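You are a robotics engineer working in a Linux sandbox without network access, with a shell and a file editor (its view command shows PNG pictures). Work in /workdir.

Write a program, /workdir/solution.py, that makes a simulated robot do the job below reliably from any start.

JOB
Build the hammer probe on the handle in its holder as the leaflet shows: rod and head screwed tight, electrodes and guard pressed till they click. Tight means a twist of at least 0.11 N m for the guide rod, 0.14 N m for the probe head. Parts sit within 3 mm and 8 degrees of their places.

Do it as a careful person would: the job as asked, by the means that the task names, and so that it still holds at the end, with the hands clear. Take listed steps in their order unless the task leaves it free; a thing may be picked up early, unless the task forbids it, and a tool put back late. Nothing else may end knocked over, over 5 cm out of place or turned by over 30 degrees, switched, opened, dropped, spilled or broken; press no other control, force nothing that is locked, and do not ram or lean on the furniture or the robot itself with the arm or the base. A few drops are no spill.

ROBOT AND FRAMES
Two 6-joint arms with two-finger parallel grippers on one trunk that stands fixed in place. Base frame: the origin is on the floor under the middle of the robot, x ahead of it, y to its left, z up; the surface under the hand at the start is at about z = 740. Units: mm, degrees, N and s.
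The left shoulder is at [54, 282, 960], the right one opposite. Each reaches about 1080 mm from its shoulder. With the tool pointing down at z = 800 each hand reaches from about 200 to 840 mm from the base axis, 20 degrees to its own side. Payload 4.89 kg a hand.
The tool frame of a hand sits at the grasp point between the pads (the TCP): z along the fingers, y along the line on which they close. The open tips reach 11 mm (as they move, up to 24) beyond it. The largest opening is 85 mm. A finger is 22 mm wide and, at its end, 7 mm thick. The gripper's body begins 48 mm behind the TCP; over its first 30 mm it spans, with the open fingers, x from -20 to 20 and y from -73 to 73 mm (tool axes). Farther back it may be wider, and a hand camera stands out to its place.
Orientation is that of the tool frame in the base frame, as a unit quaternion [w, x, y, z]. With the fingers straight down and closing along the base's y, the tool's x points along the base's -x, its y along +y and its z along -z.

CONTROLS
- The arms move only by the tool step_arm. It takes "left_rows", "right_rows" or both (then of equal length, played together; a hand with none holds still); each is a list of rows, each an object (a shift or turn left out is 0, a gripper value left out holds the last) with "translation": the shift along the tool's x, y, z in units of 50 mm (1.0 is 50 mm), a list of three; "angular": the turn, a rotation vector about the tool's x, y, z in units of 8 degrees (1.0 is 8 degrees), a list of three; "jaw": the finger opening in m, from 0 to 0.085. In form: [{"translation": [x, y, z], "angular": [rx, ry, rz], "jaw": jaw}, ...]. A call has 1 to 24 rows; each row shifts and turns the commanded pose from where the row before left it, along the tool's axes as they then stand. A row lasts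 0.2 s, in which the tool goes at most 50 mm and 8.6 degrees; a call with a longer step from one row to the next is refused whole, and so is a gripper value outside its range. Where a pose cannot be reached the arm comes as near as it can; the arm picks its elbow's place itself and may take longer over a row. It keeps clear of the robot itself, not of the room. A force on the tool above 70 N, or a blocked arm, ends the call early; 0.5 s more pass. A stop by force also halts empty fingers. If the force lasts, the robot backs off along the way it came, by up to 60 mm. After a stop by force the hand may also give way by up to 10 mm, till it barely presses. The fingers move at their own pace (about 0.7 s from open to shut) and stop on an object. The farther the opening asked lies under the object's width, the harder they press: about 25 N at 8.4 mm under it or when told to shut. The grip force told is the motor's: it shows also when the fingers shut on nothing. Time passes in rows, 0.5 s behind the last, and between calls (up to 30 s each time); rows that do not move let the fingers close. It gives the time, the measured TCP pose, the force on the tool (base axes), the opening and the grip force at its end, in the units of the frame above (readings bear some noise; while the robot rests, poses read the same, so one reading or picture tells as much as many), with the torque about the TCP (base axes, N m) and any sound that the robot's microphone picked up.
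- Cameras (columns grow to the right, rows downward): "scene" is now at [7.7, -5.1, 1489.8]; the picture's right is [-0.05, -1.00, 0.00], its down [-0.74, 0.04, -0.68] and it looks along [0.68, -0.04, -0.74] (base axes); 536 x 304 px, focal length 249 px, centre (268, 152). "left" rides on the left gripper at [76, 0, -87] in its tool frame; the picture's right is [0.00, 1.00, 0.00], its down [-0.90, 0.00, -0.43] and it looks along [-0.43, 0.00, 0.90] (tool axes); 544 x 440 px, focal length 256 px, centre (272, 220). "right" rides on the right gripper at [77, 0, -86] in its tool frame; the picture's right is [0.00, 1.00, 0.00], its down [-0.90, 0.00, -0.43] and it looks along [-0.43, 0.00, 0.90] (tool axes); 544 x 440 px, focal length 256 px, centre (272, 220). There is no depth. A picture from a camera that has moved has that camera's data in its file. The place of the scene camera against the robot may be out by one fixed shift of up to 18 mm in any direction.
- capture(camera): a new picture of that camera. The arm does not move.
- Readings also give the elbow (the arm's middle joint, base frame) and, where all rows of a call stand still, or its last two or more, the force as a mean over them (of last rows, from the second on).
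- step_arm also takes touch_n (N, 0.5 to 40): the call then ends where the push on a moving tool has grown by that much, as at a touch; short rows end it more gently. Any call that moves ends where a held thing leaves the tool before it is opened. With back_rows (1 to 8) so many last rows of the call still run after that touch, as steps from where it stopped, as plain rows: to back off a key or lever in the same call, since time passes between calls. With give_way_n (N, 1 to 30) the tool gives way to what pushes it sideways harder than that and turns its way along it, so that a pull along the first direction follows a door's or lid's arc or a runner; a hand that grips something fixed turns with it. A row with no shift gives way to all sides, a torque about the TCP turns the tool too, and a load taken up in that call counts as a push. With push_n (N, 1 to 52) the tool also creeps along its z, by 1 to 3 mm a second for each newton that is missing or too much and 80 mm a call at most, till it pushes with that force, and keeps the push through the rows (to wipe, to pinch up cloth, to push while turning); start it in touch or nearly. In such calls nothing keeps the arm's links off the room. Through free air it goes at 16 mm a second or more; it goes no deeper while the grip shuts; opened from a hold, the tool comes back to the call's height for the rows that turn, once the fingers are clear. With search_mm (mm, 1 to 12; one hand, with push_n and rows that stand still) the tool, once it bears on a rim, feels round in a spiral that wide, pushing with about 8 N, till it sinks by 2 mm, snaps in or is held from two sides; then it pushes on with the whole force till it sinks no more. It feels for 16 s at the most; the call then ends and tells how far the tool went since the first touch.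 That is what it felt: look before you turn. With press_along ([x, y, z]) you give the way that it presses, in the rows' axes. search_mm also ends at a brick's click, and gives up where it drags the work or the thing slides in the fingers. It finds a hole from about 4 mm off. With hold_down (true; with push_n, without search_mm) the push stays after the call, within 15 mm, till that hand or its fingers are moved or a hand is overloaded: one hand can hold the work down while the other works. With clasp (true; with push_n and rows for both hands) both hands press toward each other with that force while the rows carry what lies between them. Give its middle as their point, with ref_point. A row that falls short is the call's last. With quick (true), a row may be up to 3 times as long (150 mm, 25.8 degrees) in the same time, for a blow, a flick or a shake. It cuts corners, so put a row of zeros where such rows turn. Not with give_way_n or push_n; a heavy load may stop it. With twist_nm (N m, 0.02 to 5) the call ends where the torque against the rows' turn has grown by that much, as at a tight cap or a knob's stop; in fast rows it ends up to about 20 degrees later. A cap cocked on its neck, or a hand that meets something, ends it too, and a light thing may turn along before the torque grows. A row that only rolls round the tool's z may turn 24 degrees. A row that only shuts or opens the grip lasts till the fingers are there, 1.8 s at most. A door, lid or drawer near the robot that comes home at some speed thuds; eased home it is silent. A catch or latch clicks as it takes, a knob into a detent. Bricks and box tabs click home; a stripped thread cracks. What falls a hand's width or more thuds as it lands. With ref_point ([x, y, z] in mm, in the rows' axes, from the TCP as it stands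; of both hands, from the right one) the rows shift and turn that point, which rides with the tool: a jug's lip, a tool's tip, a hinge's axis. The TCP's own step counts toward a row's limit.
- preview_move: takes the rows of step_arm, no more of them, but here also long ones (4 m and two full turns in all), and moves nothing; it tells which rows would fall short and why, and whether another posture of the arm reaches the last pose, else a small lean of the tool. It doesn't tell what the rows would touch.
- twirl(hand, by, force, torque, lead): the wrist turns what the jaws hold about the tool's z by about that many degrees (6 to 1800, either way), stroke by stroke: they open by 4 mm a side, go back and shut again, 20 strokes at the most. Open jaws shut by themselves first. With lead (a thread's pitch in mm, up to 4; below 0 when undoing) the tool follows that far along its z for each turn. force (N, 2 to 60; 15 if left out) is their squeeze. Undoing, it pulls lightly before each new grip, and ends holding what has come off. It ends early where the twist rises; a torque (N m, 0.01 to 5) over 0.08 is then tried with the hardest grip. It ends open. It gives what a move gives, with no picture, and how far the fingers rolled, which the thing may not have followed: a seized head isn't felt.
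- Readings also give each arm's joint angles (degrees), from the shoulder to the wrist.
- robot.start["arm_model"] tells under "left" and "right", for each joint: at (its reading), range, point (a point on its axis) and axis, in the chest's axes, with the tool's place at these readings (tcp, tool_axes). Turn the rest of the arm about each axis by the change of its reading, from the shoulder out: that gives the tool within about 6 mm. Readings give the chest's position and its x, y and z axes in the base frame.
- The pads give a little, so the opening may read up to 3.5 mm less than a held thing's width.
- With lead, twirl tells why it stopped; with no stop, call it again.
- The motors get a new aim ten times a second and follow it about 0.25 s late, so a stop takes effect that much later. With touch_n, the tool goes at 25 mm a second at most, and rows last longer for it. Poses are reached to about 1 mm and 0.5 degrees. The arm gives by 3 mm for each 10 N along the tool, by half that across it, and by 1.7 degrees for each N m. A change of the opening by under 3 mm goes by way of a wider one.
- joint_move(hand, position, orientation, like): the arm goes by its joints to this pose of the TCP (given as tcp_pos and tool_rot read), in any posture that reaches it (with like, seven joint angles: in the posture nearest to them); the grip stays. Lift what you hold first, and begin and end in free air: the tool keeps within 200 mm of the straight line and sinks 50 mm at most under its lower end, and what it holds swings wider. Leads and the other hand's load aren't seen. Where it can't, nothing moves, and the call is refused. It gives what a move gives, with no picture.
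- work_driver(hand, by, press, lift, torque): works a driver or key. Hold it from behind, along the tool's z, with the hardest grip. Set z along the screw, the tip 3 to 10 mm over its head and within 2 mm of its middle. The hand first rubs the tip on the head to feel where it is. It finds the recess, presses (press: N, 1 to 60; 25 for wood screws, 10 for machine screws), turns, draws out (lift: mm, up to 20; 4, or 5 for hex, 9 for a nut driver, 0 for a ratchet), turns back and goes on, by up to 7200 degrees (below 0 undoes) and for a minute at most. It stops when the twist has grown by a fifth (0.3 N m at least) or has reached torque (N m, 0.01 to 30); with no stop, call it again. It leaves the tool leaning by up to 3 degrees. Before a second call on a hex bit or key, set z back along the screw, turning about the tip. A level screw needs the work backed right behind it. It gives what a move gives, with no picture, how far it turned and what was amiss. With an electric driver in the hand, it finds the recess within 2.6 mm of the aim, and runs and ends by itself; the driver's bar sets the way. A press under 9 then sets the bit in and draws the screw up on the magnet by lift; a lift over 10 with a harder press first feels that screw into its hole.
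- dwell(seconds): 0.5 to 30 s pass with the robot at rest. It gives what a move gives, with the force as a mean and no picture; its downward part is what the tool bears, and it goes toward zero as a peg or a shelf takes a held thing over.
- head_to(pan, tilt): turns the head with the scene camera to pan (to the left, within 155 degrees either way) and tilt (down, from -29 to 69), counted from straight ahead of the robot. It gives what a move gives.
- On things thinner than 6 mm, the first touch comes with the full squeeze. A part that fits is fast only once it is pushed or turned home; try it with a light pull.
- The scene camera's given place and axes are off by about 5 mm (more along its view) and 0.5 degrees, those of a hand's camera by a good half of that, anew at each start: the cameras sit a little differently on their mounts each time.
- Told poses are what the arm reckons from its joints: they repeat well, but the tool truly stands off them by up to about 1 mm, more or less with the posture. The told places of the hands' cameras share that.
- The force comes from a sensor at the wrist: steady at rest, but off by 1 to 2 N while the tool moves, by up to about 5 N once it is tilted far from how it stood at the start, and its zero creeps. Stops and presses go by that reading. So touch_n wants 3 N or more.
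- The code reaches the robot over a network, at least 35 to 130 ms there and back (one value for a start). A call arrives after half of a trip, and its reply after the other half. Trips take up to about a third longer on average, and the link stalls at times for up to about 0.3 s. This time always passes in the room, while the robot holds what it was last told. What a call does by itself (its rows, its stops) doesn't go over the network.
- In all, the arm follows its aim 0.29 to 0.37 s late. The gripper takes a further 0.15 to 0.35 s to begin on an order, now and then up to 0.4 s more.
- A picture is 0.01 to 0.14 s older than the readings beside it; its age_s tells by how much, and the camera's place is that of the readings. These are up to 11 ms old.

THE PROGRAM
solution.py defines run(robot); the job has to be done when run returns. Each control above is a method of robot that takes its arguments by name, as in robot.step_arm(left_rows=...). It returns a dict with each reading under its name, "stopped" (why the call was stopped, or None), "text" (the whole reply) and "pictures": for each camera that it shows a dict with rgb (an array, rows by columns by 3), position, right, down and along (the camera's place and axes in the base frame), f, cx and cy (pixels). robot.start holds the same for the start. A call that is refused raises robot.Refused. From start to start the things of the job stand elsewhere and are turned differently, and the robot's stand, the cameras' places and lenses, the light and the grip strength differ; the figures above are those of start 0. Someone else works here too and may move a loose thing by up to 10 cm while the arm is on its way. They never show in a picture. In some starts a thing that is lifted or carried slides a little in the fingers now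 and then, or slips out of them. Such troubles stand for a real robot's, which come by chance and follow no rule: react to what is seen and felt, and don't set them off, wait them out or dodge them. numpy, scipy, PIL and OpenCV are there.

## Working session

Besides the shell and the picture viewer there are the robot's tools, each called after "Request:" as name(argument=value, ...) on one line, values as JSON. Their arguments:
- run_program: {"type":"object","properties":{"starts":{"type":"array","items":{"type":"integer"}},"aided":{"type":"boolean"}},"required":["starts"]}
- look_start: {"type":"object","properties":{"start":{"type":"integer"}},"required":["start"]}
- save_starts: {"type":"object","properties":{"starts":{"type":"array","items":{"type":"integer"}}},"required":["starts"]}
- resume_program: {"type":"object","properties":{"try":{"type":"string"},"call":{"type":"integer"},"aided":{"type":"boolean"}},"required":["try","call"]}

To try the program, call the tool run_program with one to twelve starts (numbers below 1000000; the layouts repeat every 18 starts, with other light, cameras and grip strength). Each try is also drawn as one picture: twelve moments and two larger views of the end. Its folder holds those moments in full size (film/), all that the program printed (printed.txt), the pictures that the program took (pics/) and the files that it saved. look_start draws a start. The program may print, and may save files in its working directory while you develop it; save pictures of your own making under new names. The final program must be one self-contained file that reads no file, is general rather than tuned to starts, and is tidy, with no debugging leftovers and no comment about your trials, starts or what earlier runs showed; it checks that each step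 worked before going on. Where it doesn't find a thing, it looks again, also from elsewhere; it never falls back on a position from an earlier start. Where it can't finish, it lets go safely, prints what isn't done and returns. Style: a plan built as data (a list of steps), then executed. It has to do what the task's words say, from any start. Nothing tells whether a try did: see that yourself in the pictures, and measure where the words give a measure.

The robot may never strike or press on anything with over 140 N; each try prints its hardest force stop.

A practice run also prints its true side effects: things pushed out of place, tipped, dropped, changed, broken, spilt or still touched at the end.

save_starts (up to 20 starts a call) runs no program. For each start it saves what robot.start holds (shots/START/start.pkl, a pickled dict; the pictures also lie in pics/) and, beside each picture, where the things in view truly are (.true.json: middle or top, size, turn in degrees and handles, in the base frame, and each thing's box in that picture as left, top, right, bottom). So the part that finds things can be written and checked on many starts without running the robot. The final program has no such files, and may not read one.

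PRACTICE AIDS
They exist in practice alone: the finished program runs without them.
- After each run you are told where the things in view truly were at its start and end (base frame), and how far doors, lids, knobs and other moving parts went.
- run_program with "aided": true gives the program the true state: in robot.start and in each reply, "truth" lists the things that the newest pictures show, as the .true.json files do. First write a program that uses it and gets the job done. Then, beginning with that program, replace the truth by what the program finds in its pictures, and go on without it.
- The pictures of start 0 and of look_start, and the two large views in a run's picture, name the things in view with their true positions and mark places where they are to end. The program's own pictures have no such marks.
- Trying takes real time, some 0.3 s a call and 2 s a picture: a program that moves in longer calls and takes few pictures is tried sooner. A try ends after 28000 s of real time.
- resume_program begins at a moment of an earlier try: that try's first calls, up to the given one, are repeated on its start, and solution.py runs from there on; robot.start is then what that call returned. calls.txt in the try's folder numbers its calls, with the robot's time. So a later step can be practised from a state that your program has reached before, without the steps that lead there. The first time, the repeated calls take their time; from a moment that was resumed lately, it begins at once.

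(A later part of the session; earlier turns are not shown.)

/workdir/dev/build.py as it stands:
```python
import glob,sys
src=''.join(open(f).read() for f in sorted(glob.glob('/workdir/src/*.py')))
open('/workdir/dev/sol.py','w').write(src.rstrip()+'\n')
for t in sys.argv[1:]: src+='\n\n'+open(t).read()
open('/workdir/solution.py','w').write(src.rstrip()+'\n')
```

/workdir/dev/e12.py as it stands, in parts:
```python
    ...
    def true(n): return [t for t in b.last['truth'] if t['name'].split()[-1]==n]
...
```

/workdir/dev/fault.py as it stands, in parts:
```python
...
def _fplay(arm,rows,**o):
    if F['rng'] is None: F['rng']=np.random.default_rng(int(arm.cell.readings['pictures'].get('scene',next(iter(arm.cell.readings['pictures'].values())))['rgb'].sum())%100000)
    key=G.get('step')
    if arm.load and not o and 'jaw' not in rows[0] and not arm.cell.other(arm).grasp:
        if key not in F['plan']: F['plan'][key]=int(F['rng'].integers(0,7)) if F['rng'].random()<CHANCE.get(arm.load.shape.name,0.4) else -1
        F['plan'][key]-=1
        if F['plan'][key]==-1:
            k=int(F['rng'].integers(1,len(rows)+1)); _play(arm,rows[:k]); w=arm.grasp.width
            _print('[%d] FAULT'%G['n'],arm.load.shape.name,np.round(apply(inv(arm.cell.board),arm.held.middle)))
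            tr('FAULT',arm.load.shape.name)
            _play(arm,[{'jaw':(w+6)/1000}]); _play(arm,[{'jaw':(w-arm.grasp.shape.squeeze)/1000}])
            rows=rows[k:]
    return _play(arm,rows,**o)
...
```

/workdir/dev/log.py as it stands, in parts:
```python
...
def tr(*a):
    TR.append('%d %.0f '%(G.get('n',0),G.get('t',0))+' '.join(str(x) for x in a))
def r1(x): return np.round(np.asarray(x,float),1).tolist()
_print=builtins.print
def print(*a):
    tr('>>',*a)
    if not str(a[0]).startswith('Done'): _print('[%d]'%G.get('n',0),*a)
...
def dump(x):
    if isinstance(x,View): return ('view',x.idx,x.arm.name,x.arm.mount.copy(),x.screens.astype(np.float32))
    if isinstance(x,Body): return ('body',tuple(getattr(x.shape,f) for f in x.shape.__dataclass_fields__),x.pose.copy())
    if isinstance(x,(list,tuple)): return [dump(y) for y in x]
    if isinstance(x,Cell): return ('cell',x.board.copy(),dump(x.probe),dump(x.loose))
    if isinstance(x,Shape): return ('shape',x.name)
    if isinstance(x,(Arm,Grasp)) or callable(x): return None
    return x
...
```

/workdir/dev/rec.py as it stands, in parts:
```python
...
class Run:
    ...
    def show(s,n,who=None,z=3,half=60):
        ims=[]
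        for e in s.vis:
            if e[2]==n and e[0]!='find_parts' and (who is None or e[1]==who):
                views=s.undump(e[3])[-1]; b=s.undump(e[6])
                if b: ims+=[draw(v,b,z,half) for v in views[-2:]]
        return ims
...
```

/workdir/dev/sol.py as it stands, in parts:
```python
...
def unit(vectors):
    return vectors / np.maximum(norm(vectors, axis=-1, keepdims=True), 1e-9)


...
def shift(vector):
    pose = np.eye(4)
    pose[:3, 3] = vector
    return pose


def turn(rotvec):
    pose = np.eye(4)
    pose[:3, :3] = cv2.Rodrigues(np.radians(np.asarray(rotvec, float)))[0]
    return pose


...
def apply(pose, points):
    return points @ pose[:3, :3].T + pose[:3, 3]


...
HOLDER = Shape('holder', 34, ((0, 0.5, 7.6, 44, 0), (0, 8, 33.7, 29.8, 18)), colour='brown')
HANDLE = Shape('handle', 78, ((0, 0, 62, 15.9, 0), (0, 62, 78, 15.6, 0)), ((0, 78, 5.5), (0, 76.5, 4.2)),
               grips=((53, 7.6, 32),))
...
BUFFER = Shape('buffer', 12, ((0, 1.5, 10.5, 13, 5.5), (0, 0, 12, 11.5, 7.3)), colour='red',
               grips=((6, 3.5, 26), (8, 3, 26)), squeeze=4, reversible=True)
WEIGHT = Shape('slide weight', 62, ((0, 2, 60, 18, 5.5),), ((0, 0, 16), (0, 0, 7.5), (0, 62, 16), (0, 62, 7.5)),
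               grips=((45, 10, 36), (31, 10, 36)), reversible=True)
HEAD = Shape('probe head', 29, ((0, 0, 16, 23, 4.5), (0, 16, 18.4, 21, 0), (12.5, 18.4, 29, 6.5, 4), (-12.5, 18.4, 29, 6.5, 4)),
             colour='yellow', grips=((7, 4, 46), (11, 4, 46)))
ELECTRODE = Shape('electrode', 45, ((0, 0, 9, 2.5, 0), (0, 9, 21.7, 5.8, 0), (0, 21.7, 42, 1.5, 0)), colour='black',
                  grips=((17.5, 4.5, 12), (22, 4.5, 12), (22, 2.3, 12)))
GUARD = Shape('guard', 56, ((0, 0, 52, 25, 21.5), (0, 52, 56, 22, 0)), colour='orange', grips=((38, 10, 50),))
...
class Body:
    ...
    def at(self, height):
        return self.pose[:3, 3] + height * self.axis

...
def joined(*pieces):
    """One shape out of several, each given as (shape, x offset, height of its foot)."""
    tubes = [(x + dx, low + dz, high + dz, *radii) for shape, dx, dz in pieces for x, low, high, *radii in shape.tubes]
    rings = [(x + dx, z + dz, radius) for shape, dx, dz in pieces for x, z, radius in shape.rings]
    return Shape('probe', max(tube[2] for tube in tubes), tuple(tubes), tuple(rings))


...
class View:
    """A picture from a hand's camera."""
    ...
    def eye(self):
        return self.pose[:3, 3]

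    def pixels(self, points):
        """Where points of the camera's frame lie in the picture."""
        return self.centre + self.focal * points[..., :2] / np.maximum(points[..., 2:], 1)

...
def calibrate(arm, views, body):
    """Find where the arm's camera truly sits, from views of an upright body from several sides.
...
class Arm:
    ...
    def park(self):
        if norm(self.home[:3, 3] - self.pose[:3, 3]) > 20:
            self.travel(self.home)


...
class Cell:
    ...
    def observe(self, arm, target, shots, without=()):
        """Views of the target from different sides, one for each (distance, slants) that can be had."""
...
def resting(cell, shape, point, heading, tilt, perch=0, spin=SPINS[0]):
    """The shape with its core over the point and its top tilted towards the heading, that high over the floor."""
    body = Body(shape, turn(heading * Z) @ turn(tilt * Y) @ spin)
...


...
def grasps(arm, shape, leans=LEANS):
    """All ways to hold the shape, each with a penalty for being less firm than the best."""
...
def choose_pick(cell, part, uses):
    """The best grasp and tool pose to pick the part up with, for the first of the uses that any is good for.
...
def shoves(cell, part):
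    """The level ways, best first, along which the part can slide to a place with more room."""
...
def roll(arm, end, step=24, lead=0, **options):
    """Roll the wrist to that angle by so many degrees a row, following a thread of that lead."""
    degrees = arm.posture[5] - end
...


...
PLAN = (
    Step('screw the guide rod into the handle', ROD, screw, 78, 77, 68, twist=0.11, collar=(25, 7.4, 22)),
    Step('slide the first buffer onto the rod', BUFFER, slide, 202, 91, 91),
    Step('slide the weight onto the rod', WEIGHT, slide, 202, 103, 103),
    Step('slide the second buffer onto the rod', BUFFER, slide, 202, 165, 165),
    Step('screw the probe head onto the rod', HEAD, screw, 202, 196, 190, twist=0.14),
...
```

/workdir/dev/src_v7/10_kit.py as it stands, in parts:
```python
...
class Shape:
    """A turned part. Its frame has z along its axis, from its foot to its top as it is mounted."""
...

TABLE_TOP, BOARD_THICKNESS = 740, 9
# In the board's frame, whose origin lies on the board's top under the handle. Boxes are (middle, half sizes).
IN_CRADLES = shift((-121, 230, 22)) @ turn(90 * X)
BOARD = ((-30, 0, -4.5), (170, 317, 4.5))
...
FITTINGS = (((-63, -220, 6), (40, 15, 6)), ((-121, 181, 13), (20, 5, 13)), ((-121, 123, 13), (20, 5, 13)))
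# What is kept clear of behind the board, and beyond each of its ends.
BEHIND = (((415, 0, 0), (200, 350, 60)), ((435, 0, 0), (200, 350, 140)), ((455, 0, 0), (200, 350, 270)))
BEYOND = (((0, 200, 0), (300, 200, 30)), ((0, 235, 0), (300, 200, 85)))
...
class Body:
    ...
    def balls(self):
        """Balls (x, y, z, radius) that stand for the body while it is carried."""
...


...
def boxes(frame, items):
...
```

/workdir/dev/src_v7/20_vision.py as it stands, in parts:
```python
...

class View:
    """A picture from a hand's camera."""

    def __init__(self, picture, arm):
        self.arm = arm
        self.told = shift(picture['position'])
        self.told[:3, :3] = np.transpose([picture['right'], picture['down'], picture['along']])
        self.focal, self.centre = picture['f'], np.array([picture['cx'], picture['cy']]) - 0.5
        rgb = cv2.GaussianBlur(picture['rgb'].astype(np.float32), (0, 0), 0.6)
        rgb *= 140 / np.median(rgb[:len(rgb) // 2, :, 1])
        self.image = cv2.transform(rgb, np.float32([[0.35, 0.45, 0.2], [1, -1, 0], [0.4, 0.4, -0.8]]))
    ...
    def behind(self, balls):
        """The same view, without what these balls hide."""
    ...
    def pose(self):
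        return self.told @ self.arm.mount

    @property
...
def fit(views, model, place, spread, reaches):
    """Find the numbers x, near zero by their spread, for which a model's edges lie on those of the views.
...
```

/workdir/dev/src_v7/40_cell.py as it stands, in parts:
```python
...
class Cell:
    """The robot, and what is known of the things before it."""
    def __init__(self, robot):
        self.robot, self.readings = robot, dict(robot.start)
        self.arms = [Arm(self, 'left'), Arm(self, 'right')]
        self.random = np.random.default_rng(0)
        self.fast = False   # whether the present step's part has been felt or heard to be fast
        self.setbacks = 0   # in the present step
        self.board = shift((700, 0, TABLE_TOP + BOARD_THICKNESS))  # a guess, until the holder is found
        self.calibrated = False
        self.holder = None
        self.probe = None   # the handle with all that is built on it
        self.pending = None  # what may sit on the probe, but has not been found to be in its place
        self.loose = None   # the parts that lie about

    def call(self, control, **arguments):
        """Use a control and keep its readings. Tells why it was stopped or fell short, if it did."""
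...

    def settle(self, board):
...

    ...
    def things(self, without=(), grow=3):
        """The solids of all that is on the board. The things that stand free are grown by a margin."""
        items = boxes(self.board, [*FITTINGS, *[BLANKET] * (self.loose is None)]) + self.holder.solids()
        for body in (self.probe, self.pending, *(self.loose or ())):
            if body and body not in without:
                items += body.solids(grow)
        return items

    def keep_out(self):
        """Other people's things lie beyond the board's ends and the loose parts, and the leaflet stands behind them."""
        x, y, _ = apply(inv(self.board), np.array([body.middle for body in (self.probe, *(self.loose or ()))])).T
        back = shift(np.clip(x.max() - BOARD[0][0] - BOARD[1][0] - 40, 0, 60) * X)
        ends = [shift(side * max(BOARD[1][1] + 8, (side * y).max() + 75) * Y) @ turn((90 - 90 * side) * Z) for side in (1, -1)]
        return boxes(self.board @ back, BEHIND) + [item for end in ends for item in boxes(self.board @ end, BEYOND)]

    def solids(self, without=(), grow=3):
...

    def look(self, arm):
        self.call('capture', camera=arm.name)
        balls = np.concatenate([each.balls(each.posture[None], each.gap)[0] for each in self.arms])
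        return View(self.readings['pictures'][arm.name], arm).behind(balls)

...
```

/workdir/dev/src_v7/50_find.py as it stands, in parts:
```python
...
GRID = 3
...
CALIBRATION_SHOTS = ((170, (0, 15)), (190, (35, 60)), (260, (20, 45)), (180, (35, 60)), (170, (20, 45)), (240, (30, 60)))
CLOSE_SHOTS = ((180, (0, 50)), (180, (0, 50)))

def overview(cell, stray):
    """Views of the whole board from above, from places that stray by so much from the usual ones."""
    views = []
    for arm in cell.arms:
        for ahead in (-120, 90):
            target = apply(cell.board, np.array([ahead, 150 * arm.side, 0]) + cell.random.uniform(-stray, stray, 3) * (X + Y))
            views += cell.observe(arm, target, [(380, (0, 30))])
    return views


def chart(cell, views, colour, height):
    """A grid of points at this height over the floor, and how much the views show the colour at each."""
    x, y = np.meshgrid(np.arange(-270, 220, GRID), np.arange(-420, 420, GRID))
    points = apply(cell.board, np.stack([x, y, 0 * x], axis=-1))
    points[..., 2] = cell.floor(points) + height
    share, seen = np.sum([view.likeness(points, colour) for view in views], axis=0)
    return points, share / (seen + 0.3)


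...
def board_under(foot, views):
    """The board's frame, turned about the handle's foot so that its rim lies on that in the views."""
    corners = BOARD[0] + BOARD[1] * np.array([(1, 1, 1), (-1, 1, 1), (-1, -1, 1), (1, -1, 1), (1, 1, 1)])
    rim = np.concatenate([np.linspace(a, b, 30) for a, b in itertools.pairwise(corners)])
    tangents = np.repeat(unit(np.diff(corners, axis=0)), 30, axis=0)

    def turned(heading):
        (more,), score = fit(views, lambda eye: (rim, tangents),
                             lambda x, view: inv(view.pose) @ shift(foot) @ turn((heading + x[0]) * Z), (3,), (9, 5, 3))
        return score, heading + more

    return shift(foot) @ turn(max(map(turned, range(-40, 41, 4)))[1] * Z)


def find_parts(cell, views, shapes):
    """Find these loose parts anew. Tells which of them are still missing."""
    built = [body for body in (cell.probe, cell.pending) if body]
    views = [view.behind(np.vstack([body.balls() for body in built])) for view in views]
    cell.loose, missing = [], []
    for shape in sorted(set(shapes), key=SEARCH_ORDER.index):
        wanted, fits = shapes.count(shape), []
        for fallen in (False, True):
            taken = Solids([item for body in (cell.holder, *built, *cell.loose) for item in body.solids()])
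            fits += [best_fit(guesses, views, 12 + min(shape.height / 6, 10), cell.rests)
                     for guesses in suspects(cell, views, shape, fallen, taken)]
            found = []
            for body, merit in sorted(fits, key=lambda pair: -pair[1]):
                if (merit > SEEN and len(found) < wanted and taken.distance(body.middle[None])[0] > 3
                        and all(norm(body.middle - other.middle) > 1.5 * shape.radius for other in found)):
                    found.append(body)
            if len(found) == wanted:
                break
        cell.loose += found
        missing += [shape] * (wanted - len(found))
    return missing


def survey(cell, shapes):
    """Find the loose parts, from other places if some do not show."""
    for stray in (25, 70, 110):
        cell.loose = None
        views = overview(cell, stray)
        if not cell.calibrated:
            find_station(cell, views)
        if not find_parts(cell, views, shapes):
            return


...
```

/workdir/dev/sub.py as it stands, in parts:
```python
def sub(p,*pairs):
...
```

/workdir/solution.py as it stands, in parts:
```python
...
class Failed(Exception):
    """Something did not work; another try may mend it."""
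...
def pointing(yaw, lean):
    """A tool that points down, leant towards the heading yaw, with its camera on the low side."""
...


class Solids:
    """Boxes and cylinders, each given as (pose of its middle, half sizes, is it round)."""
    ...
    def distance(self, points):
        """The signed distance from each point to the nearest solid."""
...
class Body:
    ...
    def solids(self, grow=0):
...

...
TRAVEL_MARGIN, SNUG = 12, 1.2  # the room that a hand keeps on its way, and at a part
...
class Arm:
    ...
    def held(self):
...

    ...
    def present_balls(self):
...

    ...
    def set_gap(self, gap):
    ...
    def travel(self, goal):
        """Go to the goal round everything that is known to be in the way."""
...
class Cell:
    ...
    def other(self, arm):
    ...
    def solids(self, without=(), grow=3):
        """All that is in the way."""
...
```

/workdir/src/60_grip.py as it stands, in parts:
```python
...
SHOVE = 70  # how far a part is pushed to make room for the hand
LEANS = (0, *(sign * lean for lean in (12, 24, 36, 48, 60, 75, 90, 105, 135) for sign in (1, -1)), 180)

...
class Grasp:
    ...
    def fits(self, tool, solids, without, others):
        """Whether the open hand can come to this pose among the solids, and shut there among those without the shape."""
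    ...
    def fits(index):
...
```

View /tmp/m.png

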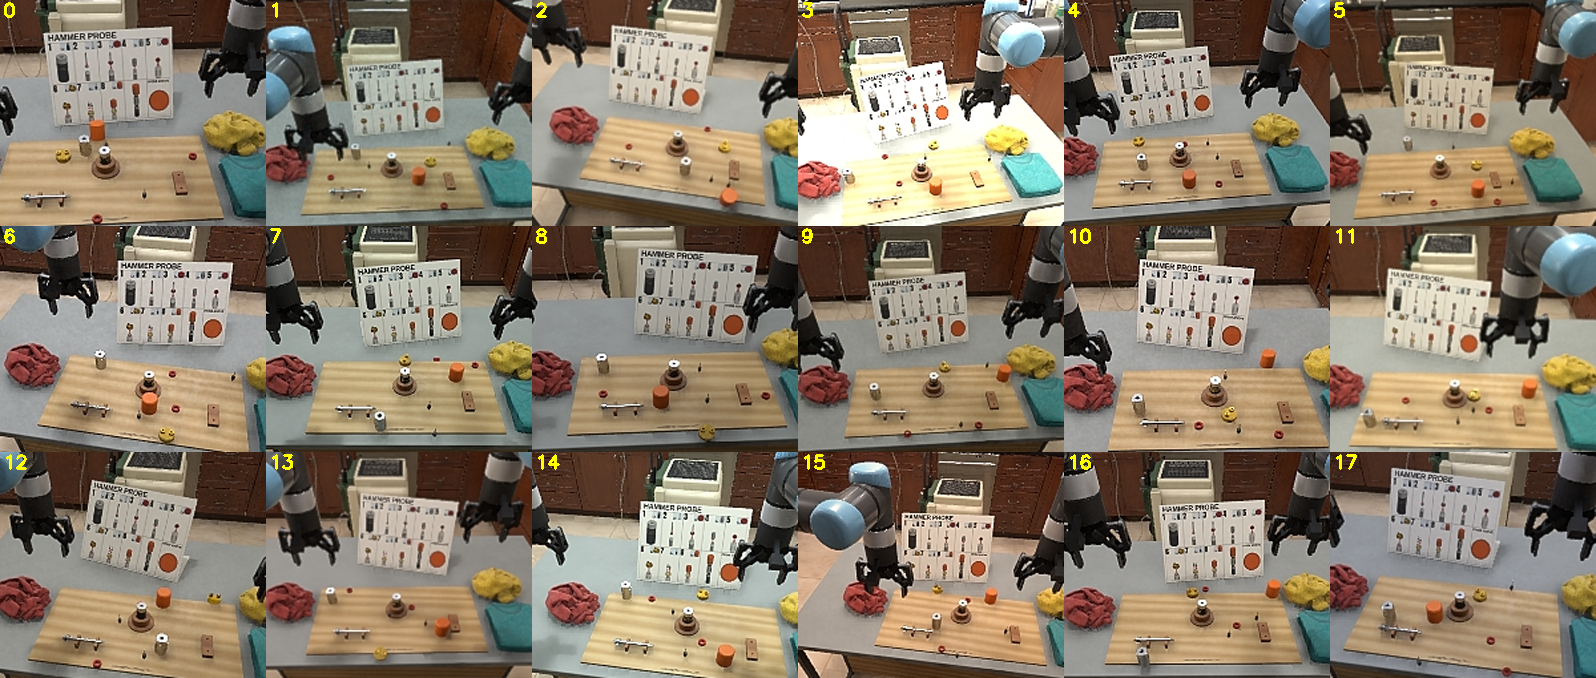

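```bash
cd /workdir && cat > dev/leaf1.py <<'EOF'
import pickle,cv2,numpy as np,json,types,itertools
from sol import *
from scipy.optimize import least_squares
def load(st):
    s=pickle.load(open(f'/workdir/shots/{st}/start.pkl','rb')); p=s['pictures']['scene']
    T=sum((json.load(open(f'/workdir/shots/{st}/pics/000_{c}.true.json')) for c in('scene','left','right')),[]) if isinstance(json.load(open(f'/workdir/shots/{st}/pics/000_scene.true.json')),list) else None
    h=[t for t in T if t['name']=='probe handle'][0]
    return s,p,shift((*h['centre'][:2],749))
if __name__=='__main__':
  # corners read off the montage: bottom left, bottom right, top right, top left
  C={0:[(53,126),(173,120),(174,27),(43,33)],6:[(118,343),(225,346),(234,263),(119,262)],10:[(1137,344),(1243,353),(1256,267),(1140,259)],16:[(1165,584),(1261,580),(1266,500),(1160,504)]}
  for st,c in C.items():
    s,p,board=load(st); v=View(p,types.SimpleNamespace(mount=np.eye(4)))
    px=(np.array(c,float)-(266*(st%6),226*(st//6)))/1.33+(170,20)
    def res(x):
        P=apply(shift((x[0],x[1],740))@turn(x[2]*Z)@turn(x[3]*Y),np.array([(0,x[4]/2,0),(0,-x[4]/2,0),(0,-x[4]/2,x[5]),(0,x[4]/2,x[5])]))
        return (v.pixels(apply(inv(v.pose),P))-px).ravel()
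    r=least_squares(res,(1000,0,0,20,340,250)); print(st,np.round(r.x-(*board[:2,3],0,0,0,0)),np.abs(r.fun).max().round(1))
EOF
dev/py dev/leaf1.py
python - <<'EOF'
import cv2,numpy as np
ims=[cv2.imread(f'/workdir/runs/032_start136/pics/{n}.png') for n in('633_right','635_right','641_right')]
cv2.imwrite('/tmp/m.png',np.hstack(ims))
EOF
```

```text
Traceback (most recent call last):
  File "/workdir/dev/leaf1.py", line 13, in <module>
    s,p,board=load(st); v=View(p,types.SimpleNamespace(mount=np.eye(4)))
              ~~~~^^^^
  File "/workdir/dev/leaf1.py", line 7, in load
    h=[t for t in T if t['name']=='probe handle'][0]
                  ^
TypeError: 'NoneType' object is not iterable
```

View /tmp/m.png

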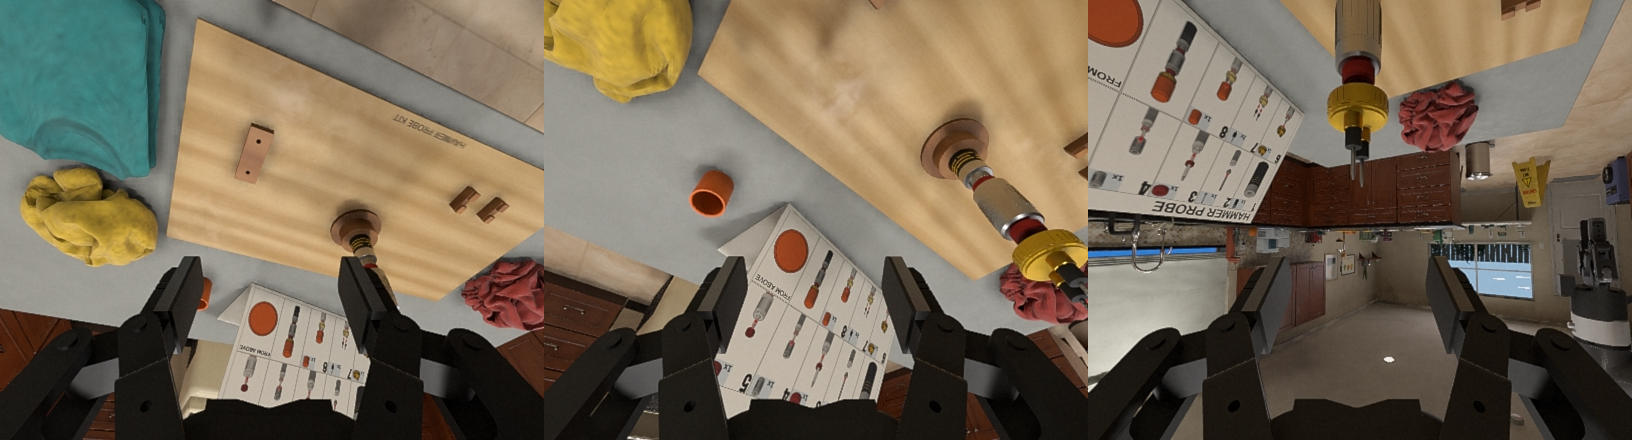

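```bash
cd /workdir && python - <<'EOF'
import re
s=open('dev/leaf1.py').read()
s=re.sub(r"    T=sum.*\n","    T=sum((next(v for v in json.load(open(f'/workdir/shots/{st}/pics/000_{c}.true.json')).values() if isinstance(v,list) and (not v or isinstance(v[0],dict))) for c in('scene','left','right')),[])\n",s)
open('dev/leaf1.py','w').write(s)
EOF
head -c 300 shots/0/pics/000_scene.true.json; echo; dev/py dev/leaf1.py
```

```text
{"time_s": 0.0, "things": [{"name": "rubber buffer", "centre": [520.0, 53.0, 755.0], "size": [26.0, 26.0, 12.0], "yaw": -22.0, "tilt": 0, "foot_top_z": [749.0, 761.0], "box": [239, 181, 247, 189]}, {"name": "rubber buffer", "centre": [744.0, -243.0, 755.0], "size": [26.0, 26.0, 12.0], "yaw": -27.0, 
0 [242. -30.   2.  28. 432. 308.] 0.5
6 [299. -69.   7.  32. 434. 307.] 0.3
10 [272.  69. -10.  32. 424. 310.] 0.7
16 [221. -68.   4.  27. 413. 313.] 0.3
```

```bash
cd /workdir && cat > /tmp/p4.py <<'EOF'
import sys; sys.path.insert(0,'/workdir/dev')
from sub import sub
sub('/workdir/src/10_kit.py',
('''
TABLE_TOP, BOARD_THICKNESS''','''# The leaflet is a card that leans back. A row of thick tubes stands for it and for the room that it is given.
LEAFLET = Shape('leaflet', 300, tuple((x, 0, 315, 20, 0) for x in np.linspace(-205, 205, 17)))
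CARD, CARD_LEAN = np.array([(-210, 0, 0), (210, 0, 0), (210, 0, 300), (-210, 0, 300)]), 30

TABLE_TOP, BOARD_THICKNESS'''),
('''# What is kept clear of behind the board, and beyond each of its ends.''',
 '''# What is kept clear of behind the board until the leaflet has been found, and beyond each of the board's ends.'''))
sub('/workdir/src/20_vision.py',
('''class View:
    """A picture from a hand's camera."""
''','''def polygon(corners):
    """Points and tangents on the sides of a polygon, as a model that looks the same to any eye."""
    ends = np.roll(corners, -1, axis=0)
    return lambda eye: (np.concatenate(np.linspace(corners, ends, 30, axis=1)), np.repeat(unit(ends - corners), 30, axis=0))


class View:
    """A picture from the camera of an arm's hand, or with no arm from the scene camera."""
'''),
("        return self.told @ self.arm.mount\n","        return self.told @ self.arm.mount if self.arm else self.told\n"))
sub('/workdir/src/40_cell.py',
('''        self.holder = None
''','''        self.holder = None
        self.leaflet = None  # looked for only if a part may have strayed towards it
'''),
("        for body in (self.probe, self.pending, *(self.loose or ())):","        for body in (self.probe, self.pending, self.leaflet, *(self.loose or ())):"),
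('''        return boxes(self.board @ back, BEHIND) + [item for end in ends for item in boxes(self.board @ end, BEYOND)]
''','''        behind = [] if self.leaflet else boxes(self.board @ back, BEHIND)
        return behind + [item for end in ends for item in boxes(self.board @ end, BEYOND)]
'''),
('''    def look(self, arm):
        self.call('capture', camera=arm.name)
''','''    def look(self, arm=None):
        camera = arm.name if arm else 'scene'
        self.call('capture', camera=camera)
'''),
("['pictures'][arm.name], arm)","['pictures'][camera], arm)"))
sub('/workdir/src/50_find.py',
('''CLOSE_SHOTS = ''','''BOARD_RIM = polygon(BOARD[0] + BOARD[1] * np.array([(1, 1, 1), (-1, 1, 1), (-1, -1, 1), (1, -1, 1)]))
CLOSE_SHOTS = '''),
("        for ahead in (-120, 90):","        for ahead in (-120, 90, 220) if cell.leaflet else (-120, 90):"),
("np.arange(-270, 220, GRID)","np.arange(-270, 380 if cell.leaflet else 220, GRID)"),
('''    corners = BOARD[0] + BOARD[1] * np.array([(1, 1, 1), (-1, 1, 1), (-1, -1, 1), (1, -1, 1), (1, 1, 1)])
    rim = np.concatenate([np.linspace(a, b, 30) for a, b in itertools.pairwise(corners)])
    tangents = np.repeat(unit(np.diff(corners, axis=0)), 30, axis=0)

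    def turned(heading):
        (more,), score = fit(views, lambda eye: (rim, tangents),
''','''    def turned(heading):
        (more,), score = fit(views, BOARD_RIM,
'''),
('''def find_parts(cell, views, shapes):
    """Find these loose parts anew. Tells which of them are still missing."""
    built = [body for body in (cell.probe, cell.pending) if body]
    views = [view.behind(np.vstack([body.balls() for body in built])) for view in views]
''','''def find_leaflet(cell):
    """Find the leaflet with the scene camera, whose place is corrected by the board's rim."""
    for arm in cell.arms:
        arm.park()
    view = cell.look()
    offset, _ = fit([view], BOARD_RIM, lambda x, view: inv(view.pose) @ shift(x) @ cell.board, (15, 15, 15), (8, 6, 4, 3, 2))

    def standing(x):
        return cell.board @ shift((x[0], x[1], -BOARD_THICKNESS)) @ turn((x[2] + 90) * Z) @ turn(CARD_LEAN * X)

    def fitted(guess):
        more, score = fit([view], polygon(CARD), lambda x, view: inv(view.pose) @ shift(offset) @ standing(guess + x),
                          (30, 30, 8), (6, 4, 3, 2))
        return score, standing(guess + more)

    guesses = itertools.product(range(200, 351, 30), range(-150, 151, 30), (-15, 0, 15))
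    score, pose = max(map(fitted, guesses), key=lambda pair: pair[0])
    cell.leaflet = Body(LEAFLET, pose) if score > 0.35 else None
    return score


def find_parts(cell, views, shapes):
    """Find these loose parts anew. Tells which of them are still missing."""
    standing = [body for body in (cell.probe, cell.pending, cell.leaflet) if body]
    views = [view.behind(np.vstack([body.balls() for body in standing])) for view in views]
'''),
("(cell.holder, *built, *cell.loose)","(cell.holder, *standing, *cell.loose)"),
('''    """Find the loose parts, from other places if some do not show."""
''','''    """Find the loose parts, from other places if some do not show, and after repeated setbacks behind the board too."""
    if cell.calibrated and cell.setbacks > 1 and not cell.leaflet:
        find_leaflet(cell)
'''))
EOF
python /tmp/p4.py && python dev/build.py && cat > dev/t_leaf.py <<'EOF'
import sys,glob,time,sol
from leaf1 import *
from multiprocessing import Pool
H={}
def one(a):
    if isinstance(a,int): s,p,board=load(a); name=a
    else:
        name=int(a.split('start')[-1]); s,_,board=load(name%18); j=json.load(open(a+'/pics/000_scene.json')); p=dict(j,rgb=cv2.imread(a+'/pics/000_scene.png')[...,::-1].copy())
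    cell=Cell(types.SimpleNamespace(start=s)); cell.settle(board)
    for arm in cell.arms: arm.park=lambda:None
    v=View(p,None); cell.look=lambda:v
    sc=[]; _f=sol.fit
    def f(*a):
        o=_f(*a); sc.append(o); return o
    sol.fit=f; t=time.time(); find_leaflet(cell); sol.fit=_f
    P=inv(board)@cell.leaflet.pose if cell.leaflet else np.eye(4)
    return name%18,name,np.round(P[:2,3]).astype(int).tolist(),round(np.degrees(np.arctan2(-P[0,0],P[1,0]))),round(max(o[1] for o in sc[1:]),2),round(sc[0][1],2),round(time.time()-t,1)
with Pool(2) as p: out=sorted(p.map(one,list(range(18))+glob.glob('/workdir/runs/03[12]_start*')+glob.glob('/workdir/runs/02[89]_start*')))
for k,g in itertools.groupby(out,key=lambda o:o[0]): print(k,' | '.join('%d,%d,%d s%.2f b%.2f'%(*o[2],o[3],o[4],o[5]) for o in g))
print(out[0][-1])
EOF
ls runs/032_start136/pics | head -4; time dev/py dev/t_leaf.py
```

```text
000_left.json
000_left.png
000_right.json
000_right.png
0 229,-32,3 s0.53 b0.70 | 238,-37,3 s0.48 b0.61 | 247,-30,3 s0.47 b0.63
1 265,-45,5 s0.54 b0.64 | 268,-52,7 s0.50 b0.69 | 266,-48,6 s0.53 b0.71
2 259,142,-6 s0.51 b0.63 | 256,138,0 s0.53 b0.66 | 249,140,0 s0.45 b0.66
3 315,-45,20 s0.36 b0.46 | 302,-17,12 s0.56 b0.59 | 304,-21,12 s0.45 b0.59
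4 262,33,7 s0.50 b0.71 | 269,32,7 s0.48 b0.70 | 279,51,8 s0.40 b0.38
5 301,-45,-14 s0.59 b0.60 | 304,-36,-12 s0.55 b0.62 | 301,-37,-13 s0.58 b0.66
6 282,-52,6 s0.50 b0.64 | 282,-51,8 s0.46 b0.62 | 279,-52,8 s0.49 b0.66
7 295,-49,12 s0.55 b0.68 | 288,-52,11 s0.49 b0.64 | 282,-44,11 s0.53 b0.67
8 244,-75,-12 s0.50 b0.66 | 262,-74,-12 s0.40 b0.63 | 247,-71,-11 s0.46 b0.64
9 292,16,8 s0.62 b0.60 | 300,21,8 s0.50 b0.54 | 292,17,8 s0.49 b0.59
10 278,83,-11 s0.61 b0.70 | 282,79,-11 s0.46 b0.73 | 278,79,-10 s0.54 b0.70 | 278,82,-10 s0.55 b0.69 | 279,80,-11 s0.62 b0.74
11 291,120,-17 s0.52 b0.63 | 279,109,-14 s0.57 b0.72 | 278,114,-14 s0.53 b0.68 | 277,109,-13 s0.58 b0.68 | 278,111,-13 s0.51 b0.68
12 299,98,-13 s0.59 b0.65 | 304,94,-11 s0.53 b0.65 | 298,94,-13 s0.52 b0.69 | 302,98,-12 s0.59 b0.61 | 300,91,-13 s0.53 b0.61
13 277,-32,-12 s0.56 b0.58 | 276,-28,-12 s0.60 b0.71 | 277,-27,-12 s0.48 b0.69 | 279,-30,-12 s0.58 b0.68 | 278,-29,-11 s0.52 b0.70
14 260,28,-1 s0.48 b0.65 | 254,27,-2 s0.55 b0.67 | 252,19,-2 s0.45 b0.66 | 264,26,-1 s0.49 b0.67 | 262,26,1 s0.49 b0.63
15 257,92,3 s0.54 b0.62 | 254,95,5 s0.58 b0.70 | 251,96,4 s0.56 b0.64 | 253,93,5 s0.52 b0.61 | 252,92,4 s0.55 b0.66
16 244,-58,5 s0.60 b0.64 | 242,-58,4 s0.52 b0.63 | 248,-59,4 s0.51 b0.62
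17 279,125,-5 s0.53 b0.67 | 277,126,-4 s0.52 b0.67 | 282,129,-4 s0.55 b0.69
1.3
real	0m52.823s
user	1m30.611s
sys	0m0.485s
```

```bash
cd /workdir && cat > /tmp/p5.py <<'EOF'
import sys; sys.path.insert(0,'/workdir/dev')
from sub import sub
sub('/workdir/src/50_find.py',('''if score > 0.35 else None
    return score
''','''if score > 0.42 else None
'''))
EOF
python /tmp/p5.py; python - <<'EOF'
import pickle,base64
s=pickle.load(open('/workdir/shots/10/start.pkl','rb'))
blob=base64.b64encode(pickle.dumps(s['arm_model'])).decode()
open('/workdir/dev/res2.py','w').write(f'''
AM=pickle.loads(__import__('base64').b64decode({blob!r}))
PLAN0=PLAN; PLAN=PLAN[7:]
_ci=Cell.__init__
def _cinit(s,robot):
    robot.start=dict(robot.start); robot.start.setdefault('arm_model',AM)
    _ci(s,robot); s.settle(shift((710,-70,749))); shape=HANDLE
    for st in PLAN0[:7]: shape=joined((shape,0,0),(st.shape,st.side,st.seat))
    s.probe=Body(shape,s.board@turn(75*Z))
    for arm in s.arms:
        b,sc=calibrate(arm,s.observe(arm,s.probe.at(130),[(d+50,a) for d,a in CALIBRATION_SHOTS],without=[s.probe]),Body(joined((HOLDER,0,0),(shape,0,0)),s.probe.pose))
        _print('cal',sc,r1(b.at(0)),r1(arm.mount[:3,3]))
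    s.calibrated=True; s.setbacks=2
Cell.__init__=_cinit
_fl=find_leaflet
def find_leaflet(cell):
    _fl(cell); _print('leaflet',cell.leaflet and r1((inv(cell.board)@cell.leaflet.pose)[:3,3]))
''')
EOF
grep -n "a\['camera'\]" dev/log.py | cut -c1-80; sed -i "s/('view',x.idx,x.arm.name,x.arm.mount.copy()/('view',x.idx,x.arm and x.arm.name,x.arm and x.arm.mount.copy()/" dev/log.py; python dev/build.py dev/log.py dev/res2.py
```

```text
32:                pic=dict(o['pictures'][a['camera']]); pic['rgb']=cv2.imencode
33:                o['pictures'][a['camera']]['idx']=G['n']
```

Request:
resume_program(try="032_start136", call=746, aided=true)

```text
start 136: the program ran to its end; ended at 1705 s after 148 calls; force stops 0; side effects: none; picture: runs/033_start136/film.png
truly, at the start (base frame, mm): rubber buffer middle [588.0, -15.0, 755.0], turned -132.0 degrees; rubber buffer middle [550.0, -248.0, 755.0], turned -51.0 degrees; slide weight middle [656.0, 168.0, 780.0], turned 34.0 degrees; guide rod middle [589.0, 93.0, 771.0], turned 0.0 degrees; probe head middle [625.0, -109.0, 763.0], turned -39.0 degrees; electrode middle [792.0, -112.0, 771.0], turned -104.0 degrees; electrode middle [561.0, -131.0, 771.0], turned -143.0 degrees; electrode guard middle [881.0, -274.0, 768.0], turned -141.0 degrees; probe handle middle [710.0, -70.0, 788.0], turned -90.0 degrees; red long-sleeved top middle [750.0, 348.0, 768.0], its own corners (two of the hem, then the upper outer ends) [[763.0, 264.0, 744.0], [719.0, 273.0, 741.0], [677.0, 352.0, 755.0], [748.0, 408.0, 755.0]], the middle of its top edge [669.0, 369.0, 753.0], 15% lying open; hammer probe parts board middle [680.0, -70.0, 761.0], turned -90.0 degrees
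truly, at the end (base frame, mm): rubber buffer middle [710.0, -71.0, 846.0], turned -154.0 degrees; rubber buffer middle [710.0, -71.0, 920.0], turned -44.0 degrees; slide weight middle [710.0, -70.0, 883.0], turned 20.0 degrees; guide rod middle [710.0, -71.0, 884.0], turned 71.0 degrees; probe head middle [710.0, -71.0, 954.0], turned 75.0 degrees; electrode middle [713.0, -59.0, 982.0], turned -105.0 degrees; electrode guard middle [710.0, -71.0, 983.0], turned 146.0 degrees; folded teal t-shirt middle [623.0, -508.0, 771.0], turned -89.0 degrees; folded teal t-shirt middle [616.0, -503.0, 750.0], turned -91.0 degrees; red long-sleeved top middle [750.0, 348.0, 768.0], its own corners (two of the hem, then the upper outer ends) [[763.0, 264.0, 744.0], [719.0, 273.0, 741.0], [677.0, 352.0, 755.0], [748.0, 408.0, 755.0]], the middle of its top edge [669.0, 369.0, 753.0], 15% lying open
cal 0.471157291225581 [710.2, -71.2, 749.1] [-1.0, -2.2, -5.2]
cal 0.5287414223089951 [710.1, -69.9, 749.5] [0.7, -1.6, -0.5]
leaflet [278.9, 80.1, -9.0]
[55] Setback (press the guard onto the head): there was no room to get at the guard
[79] Setback (press the guard onto the head): there was no room to get at the guard
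sim 1705 real 464 cpu 49 calls 148
```

```bash
cd /workdir && grep -v -E '^\S+ \S+ +(l|r) [0-9]|refine' runs/033_start136/trace.txt | cut -c1-130 | head -50
```

```text
30 1480 stand_back 
31 1492 ===== press the guard onto the head
31 1492 examine 
36 1499 survey 
51 1523 found guard [979.5, -299.0, 773.0] err[-0.5, 1.0, 5.0] tilt 0/180 yaw 0/-99.0
51 1523 missing []
51 1523 inspect 
55 1530 best_fit guard [53, 55] merit 0.52 err[-0.1, 0.8, -0.6] tilt 180/180 yaw 180/-99.0
55 1530 best_fit guard [53, 55] merit 0.52 err[-0.1, 0.8, -0.6] tilt 180/180 yaw 180/-99.0
55 1530 >> Setback (press the guard onto the head): there was no room to get at the guard
55 1530 stand_back 
56 1536 ===== press the guard onto the head
56 1536 examine 
61 1542 survey 
75 1564 found guard [979.2, -298.7, 773.2] err[-0.8, 1.3, 5.2] tilt 1/180 yaw 0/-99.0
75 1564 missing []
75 1564 inspect 
79 1571 best_fit guard [77, 79] merit 0.51 err[-0.3, 0.8, -0.1] tilt 180/180 yaw 180/-99.0
79 1571 best_fit guard [77, 79] merit 0.51 err[-0.3, 0.8, -0.1] tilt 180/180 yaw 180/-99.0
79 1571 >> Setback (press the guard onto the head): there was no room to get at the guard
79 1571 stand_back 
80 1577 ===== press the guard onto the head
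80 1577 examine 
84 1582 survey 
98 1609 found guard [979.3, -299.1, 773.4] err[-0.7, 0.9, 5.4] tilt 0/180 yaw 0/-99.0
98 1609 missing []
98 1609 inspect 
102 1618 best_fit guard [100, 102] merit 0.51 err[-0.4, 0.8, 0.0] tilt 180/180 yaw 180/-99.0
102 1618 best_fit guard [100, 102] merit 0.51 err[-0.4, 0.8, 0.1] tilt 180/180 yaw 180/-99.0
102 1618 take ('right', 'guard', 38, 135, np.int64(0), 9)
111 1634 hand_over 
117 1648 take ('left', 'guard', 38, 0, 0, 9)
123 1656 let_go 
128 1668 watch 
139 1686 let_go 
141 1689 examine 
147 1700 >> Done: press the guard onto the head
147 1700 stand_back 
```

```bash
cd /workdir && python dev/build.py && cat > dev/t_back.py <<'EOF'
import sys,sol,time
from leaf1 import *
from multiprocessing import Pool
if len(sys.argv)>1: 
    sol.grasps.__defaults__=((0, *(sign * lean for lean in (12, 24, 36, 48, 60, 75, 90, 105, 120, 135, 156) for sign in (1, -1)), 180),)
s,p,board=load(10)
def one(a):
    shape,x,y,tilt,seed=a; rng=np.random.default_rng(seed)
    cell=Cell(types.SimpleNamespace(start=s)); cell.settle(board)
    cell.leaflet=Body(LEAFLET,board@shift((279,80,-9))@turn(79*Z)@turn(30*X))
    part=resting(cell,shape,apply(board,np.array([x,y,0.])),rng.uniform(0,360),tilt); cell.loose=[part]
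    g,t=choose_pick(cell,part,[lambda g:True])
    return '%4d'%g.lean if g else '  sh' if shoves(cell,part) and 0 else '   -'
if __name__=='__main__':
  P=[(270,-230),(240,-230),(300,-230),(220,-100),(200,0),(215,100),(230,200),(280,340)]
  print(P)
  with Pool(2) as pool:
    for shape,tilt in((GUARD,0),(GUARD,180),(GUARD,90),(WEIGHT,90),(BUFFER,0),(HEAD,0),(HEAD,180),(ELECTRODE,90)):
        o=pool.map(one,[(shape,x,y,tilt,k) for x,y in P for k in range(2)])
        print('%-12s %3d'%(shape.name,tilt),' |'.join(o[k]+o[k+1] for k in range(0,len(o),2)),flush=True)
EOF
time timeout 280 dev/py dev/t_back.py; time timeout 280 dev/py dev/t_back.py more
```

```text
[(270, -230), (240, -230), (300, -230), (220, -100), (200, 0), (215, 100), (230, 200), (280, 340)]
guard          0   12  12 |  12  12 |  24  24 |  12  12 |  12  12 |  12  12 |  12  12 |  12  12
guard        180    -   - | 180 180 |   -   - |   -   - |-135-135 |-135-135 |-135-135 |-135-135
guard         90  -90 -75 | -90 -90 | -75 -75 |   - -60 | -90 -90 | -90 -75 | -90 -90 | -90 -75
slide weight  90  -90 -75 | -90 -90 | -75 -75 |   - -75 | -90 -90 | -90 -75 | -90 -90 | -90 -75
buffer         0   12  12 |   0   0 |  12  12 |   -   - |  12  12 |  12  12 |  12  12 |  12  12
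probe head     0   12  12 |   0   0 |  24  24 |   -   - |  12  12 |  12  12 |  12  12 |  12  12
probe head   180 -135-135 | 180 180 | 135 135 |-135-135 |-135-135 |-135-135 |-135-135 |-135-135
electrode     90  -75 -75 | -90 -90 | -75 -75 |   -   - | -75 -75 |   - -75 | -75 -75 |   - -75
[(270, -230), (240, -230), (300, -230), (220, -100), (200, 0), (215, 100), (230, 200), (280, 340)]
guard          0   12  12 |  12  12 |  24  24 |  12  12 |  12  12 |  12  12 |  12  12 |  12  12
guard        180 -156-156 | 180 180 |-156-156 |   -   - |-156-156 |-156-156 |-156-156 |-156-156
guard         90  -90 -75 | -90 -90 | -75 -75 |   - -60 | -90 -90 | -90 -75 | -90 -90 | -90 -75
slide weight  90  -90 -75 | -90 -90 | -75 -75 |   - -75 | -90 -90 | -90 -75 | -90 -90 | -90 -75
buffer         0   12  12 |   0   0 |  12  12 |   -   - |  12  12 |  12  12 |  12  12 |  12  12
probe head     0   12  12 |   0   0 |  24  24 |   -   - |  12  12 |  12  12 |  12  12 |  12  12
probe head   180 -156-156 | 180 180 |-156-156 |-135-135 |-156-156 |-156-156 |-156-156 |-156-156
electrode     90  -75 -75 | -90 -90 | -75 -75 |   -   - | -75 -75 |   - -75 | -75 -75 |   - -75
real	0m32.265s
user	0m51.282s
sys	0m0.355s

real	0m33.461s
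user	0m55.183s
sys	0m0.173s
```

```bash
cd /workdir && python - <<'EOF'
import sys; sys.path.insert(0,'/workdir/dev')
from sub import sub
sub('/workdir/src/60_grip.py',("90, 105, 135) for sign","90, 105, 120, 135, 156) for sign"))
EOF
cat > dev/fault2.py <<'EOF'
# ---- dev fault injector: drops parts behind the board
F=dict(rng=None,done=set())
_bo=bring_on
def bring_on(cell,arm,step):
    if F['rng'] is None:
        F['rng']=np.random.default_rng(int(abs(arm.mount[0,3])*1e6)); F['steps']=set(F['rng'].choice([1,2,2,3,4,4,5,6,7,7],2,replace=False))
    k=[s.text for s in PLAN].index(step.text); rng=F['rng']
    if k in F['steps'] and k not in F['done']:
        F['done'].add(k); was=cell.leaflet
        find_leaflet(cell)
        if cell.leaflet:
            near=Solids(cell.leaflet.solids())
            for _ in range(400):
                p=apply(cell.board,np.array([rng.uniform(180,260),rng.uniform(-290,290),rng.uniform(15,60)]))
                T=turn(rng.uniform(0,360)*Z)@pointing(0,rng.uniform(-40,40)); b=Body(arm.load.shape,T@arm.load.pose)
                T=shift(p-b.middle*(X+Y)-b.lowest*Z)@T
                if near.distance(p[None])[0]>25 and arm.fits(T,arm.grasp.opening,cell.solids(),TRAVEL_MARGIN,cell.other(arm).present_balls(),arm.load):
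                    arm.travel(T); _print('[%d] FAULT'%G['n'],step.shape.name,np.round(apply(inv(cell.board),arm.held.middle))); tr('FAULT',step.shape.name)
                    g=arm.grasp; arm.load=arm.grasp=None; arm.set_gap(g.opening); arm.park(); cell.leaflet=was
                    raise Failed('dropped on purpose')
        cell.leaflet=was
    return _bo(cell,arm,step)
_fl=find_leaflet
def find_leaflet(cell):
    _fl(cell); tr('leaflet',cell.leaflet and r1((inv(cell.board)@cell.leaflet.pose)[:3,3]))
EOF
python dev/build.py dev/log.py dev/fault2.py && python -c "import ast;ast.parse(open('solution.py').read())"
```

```text
(no output)
```

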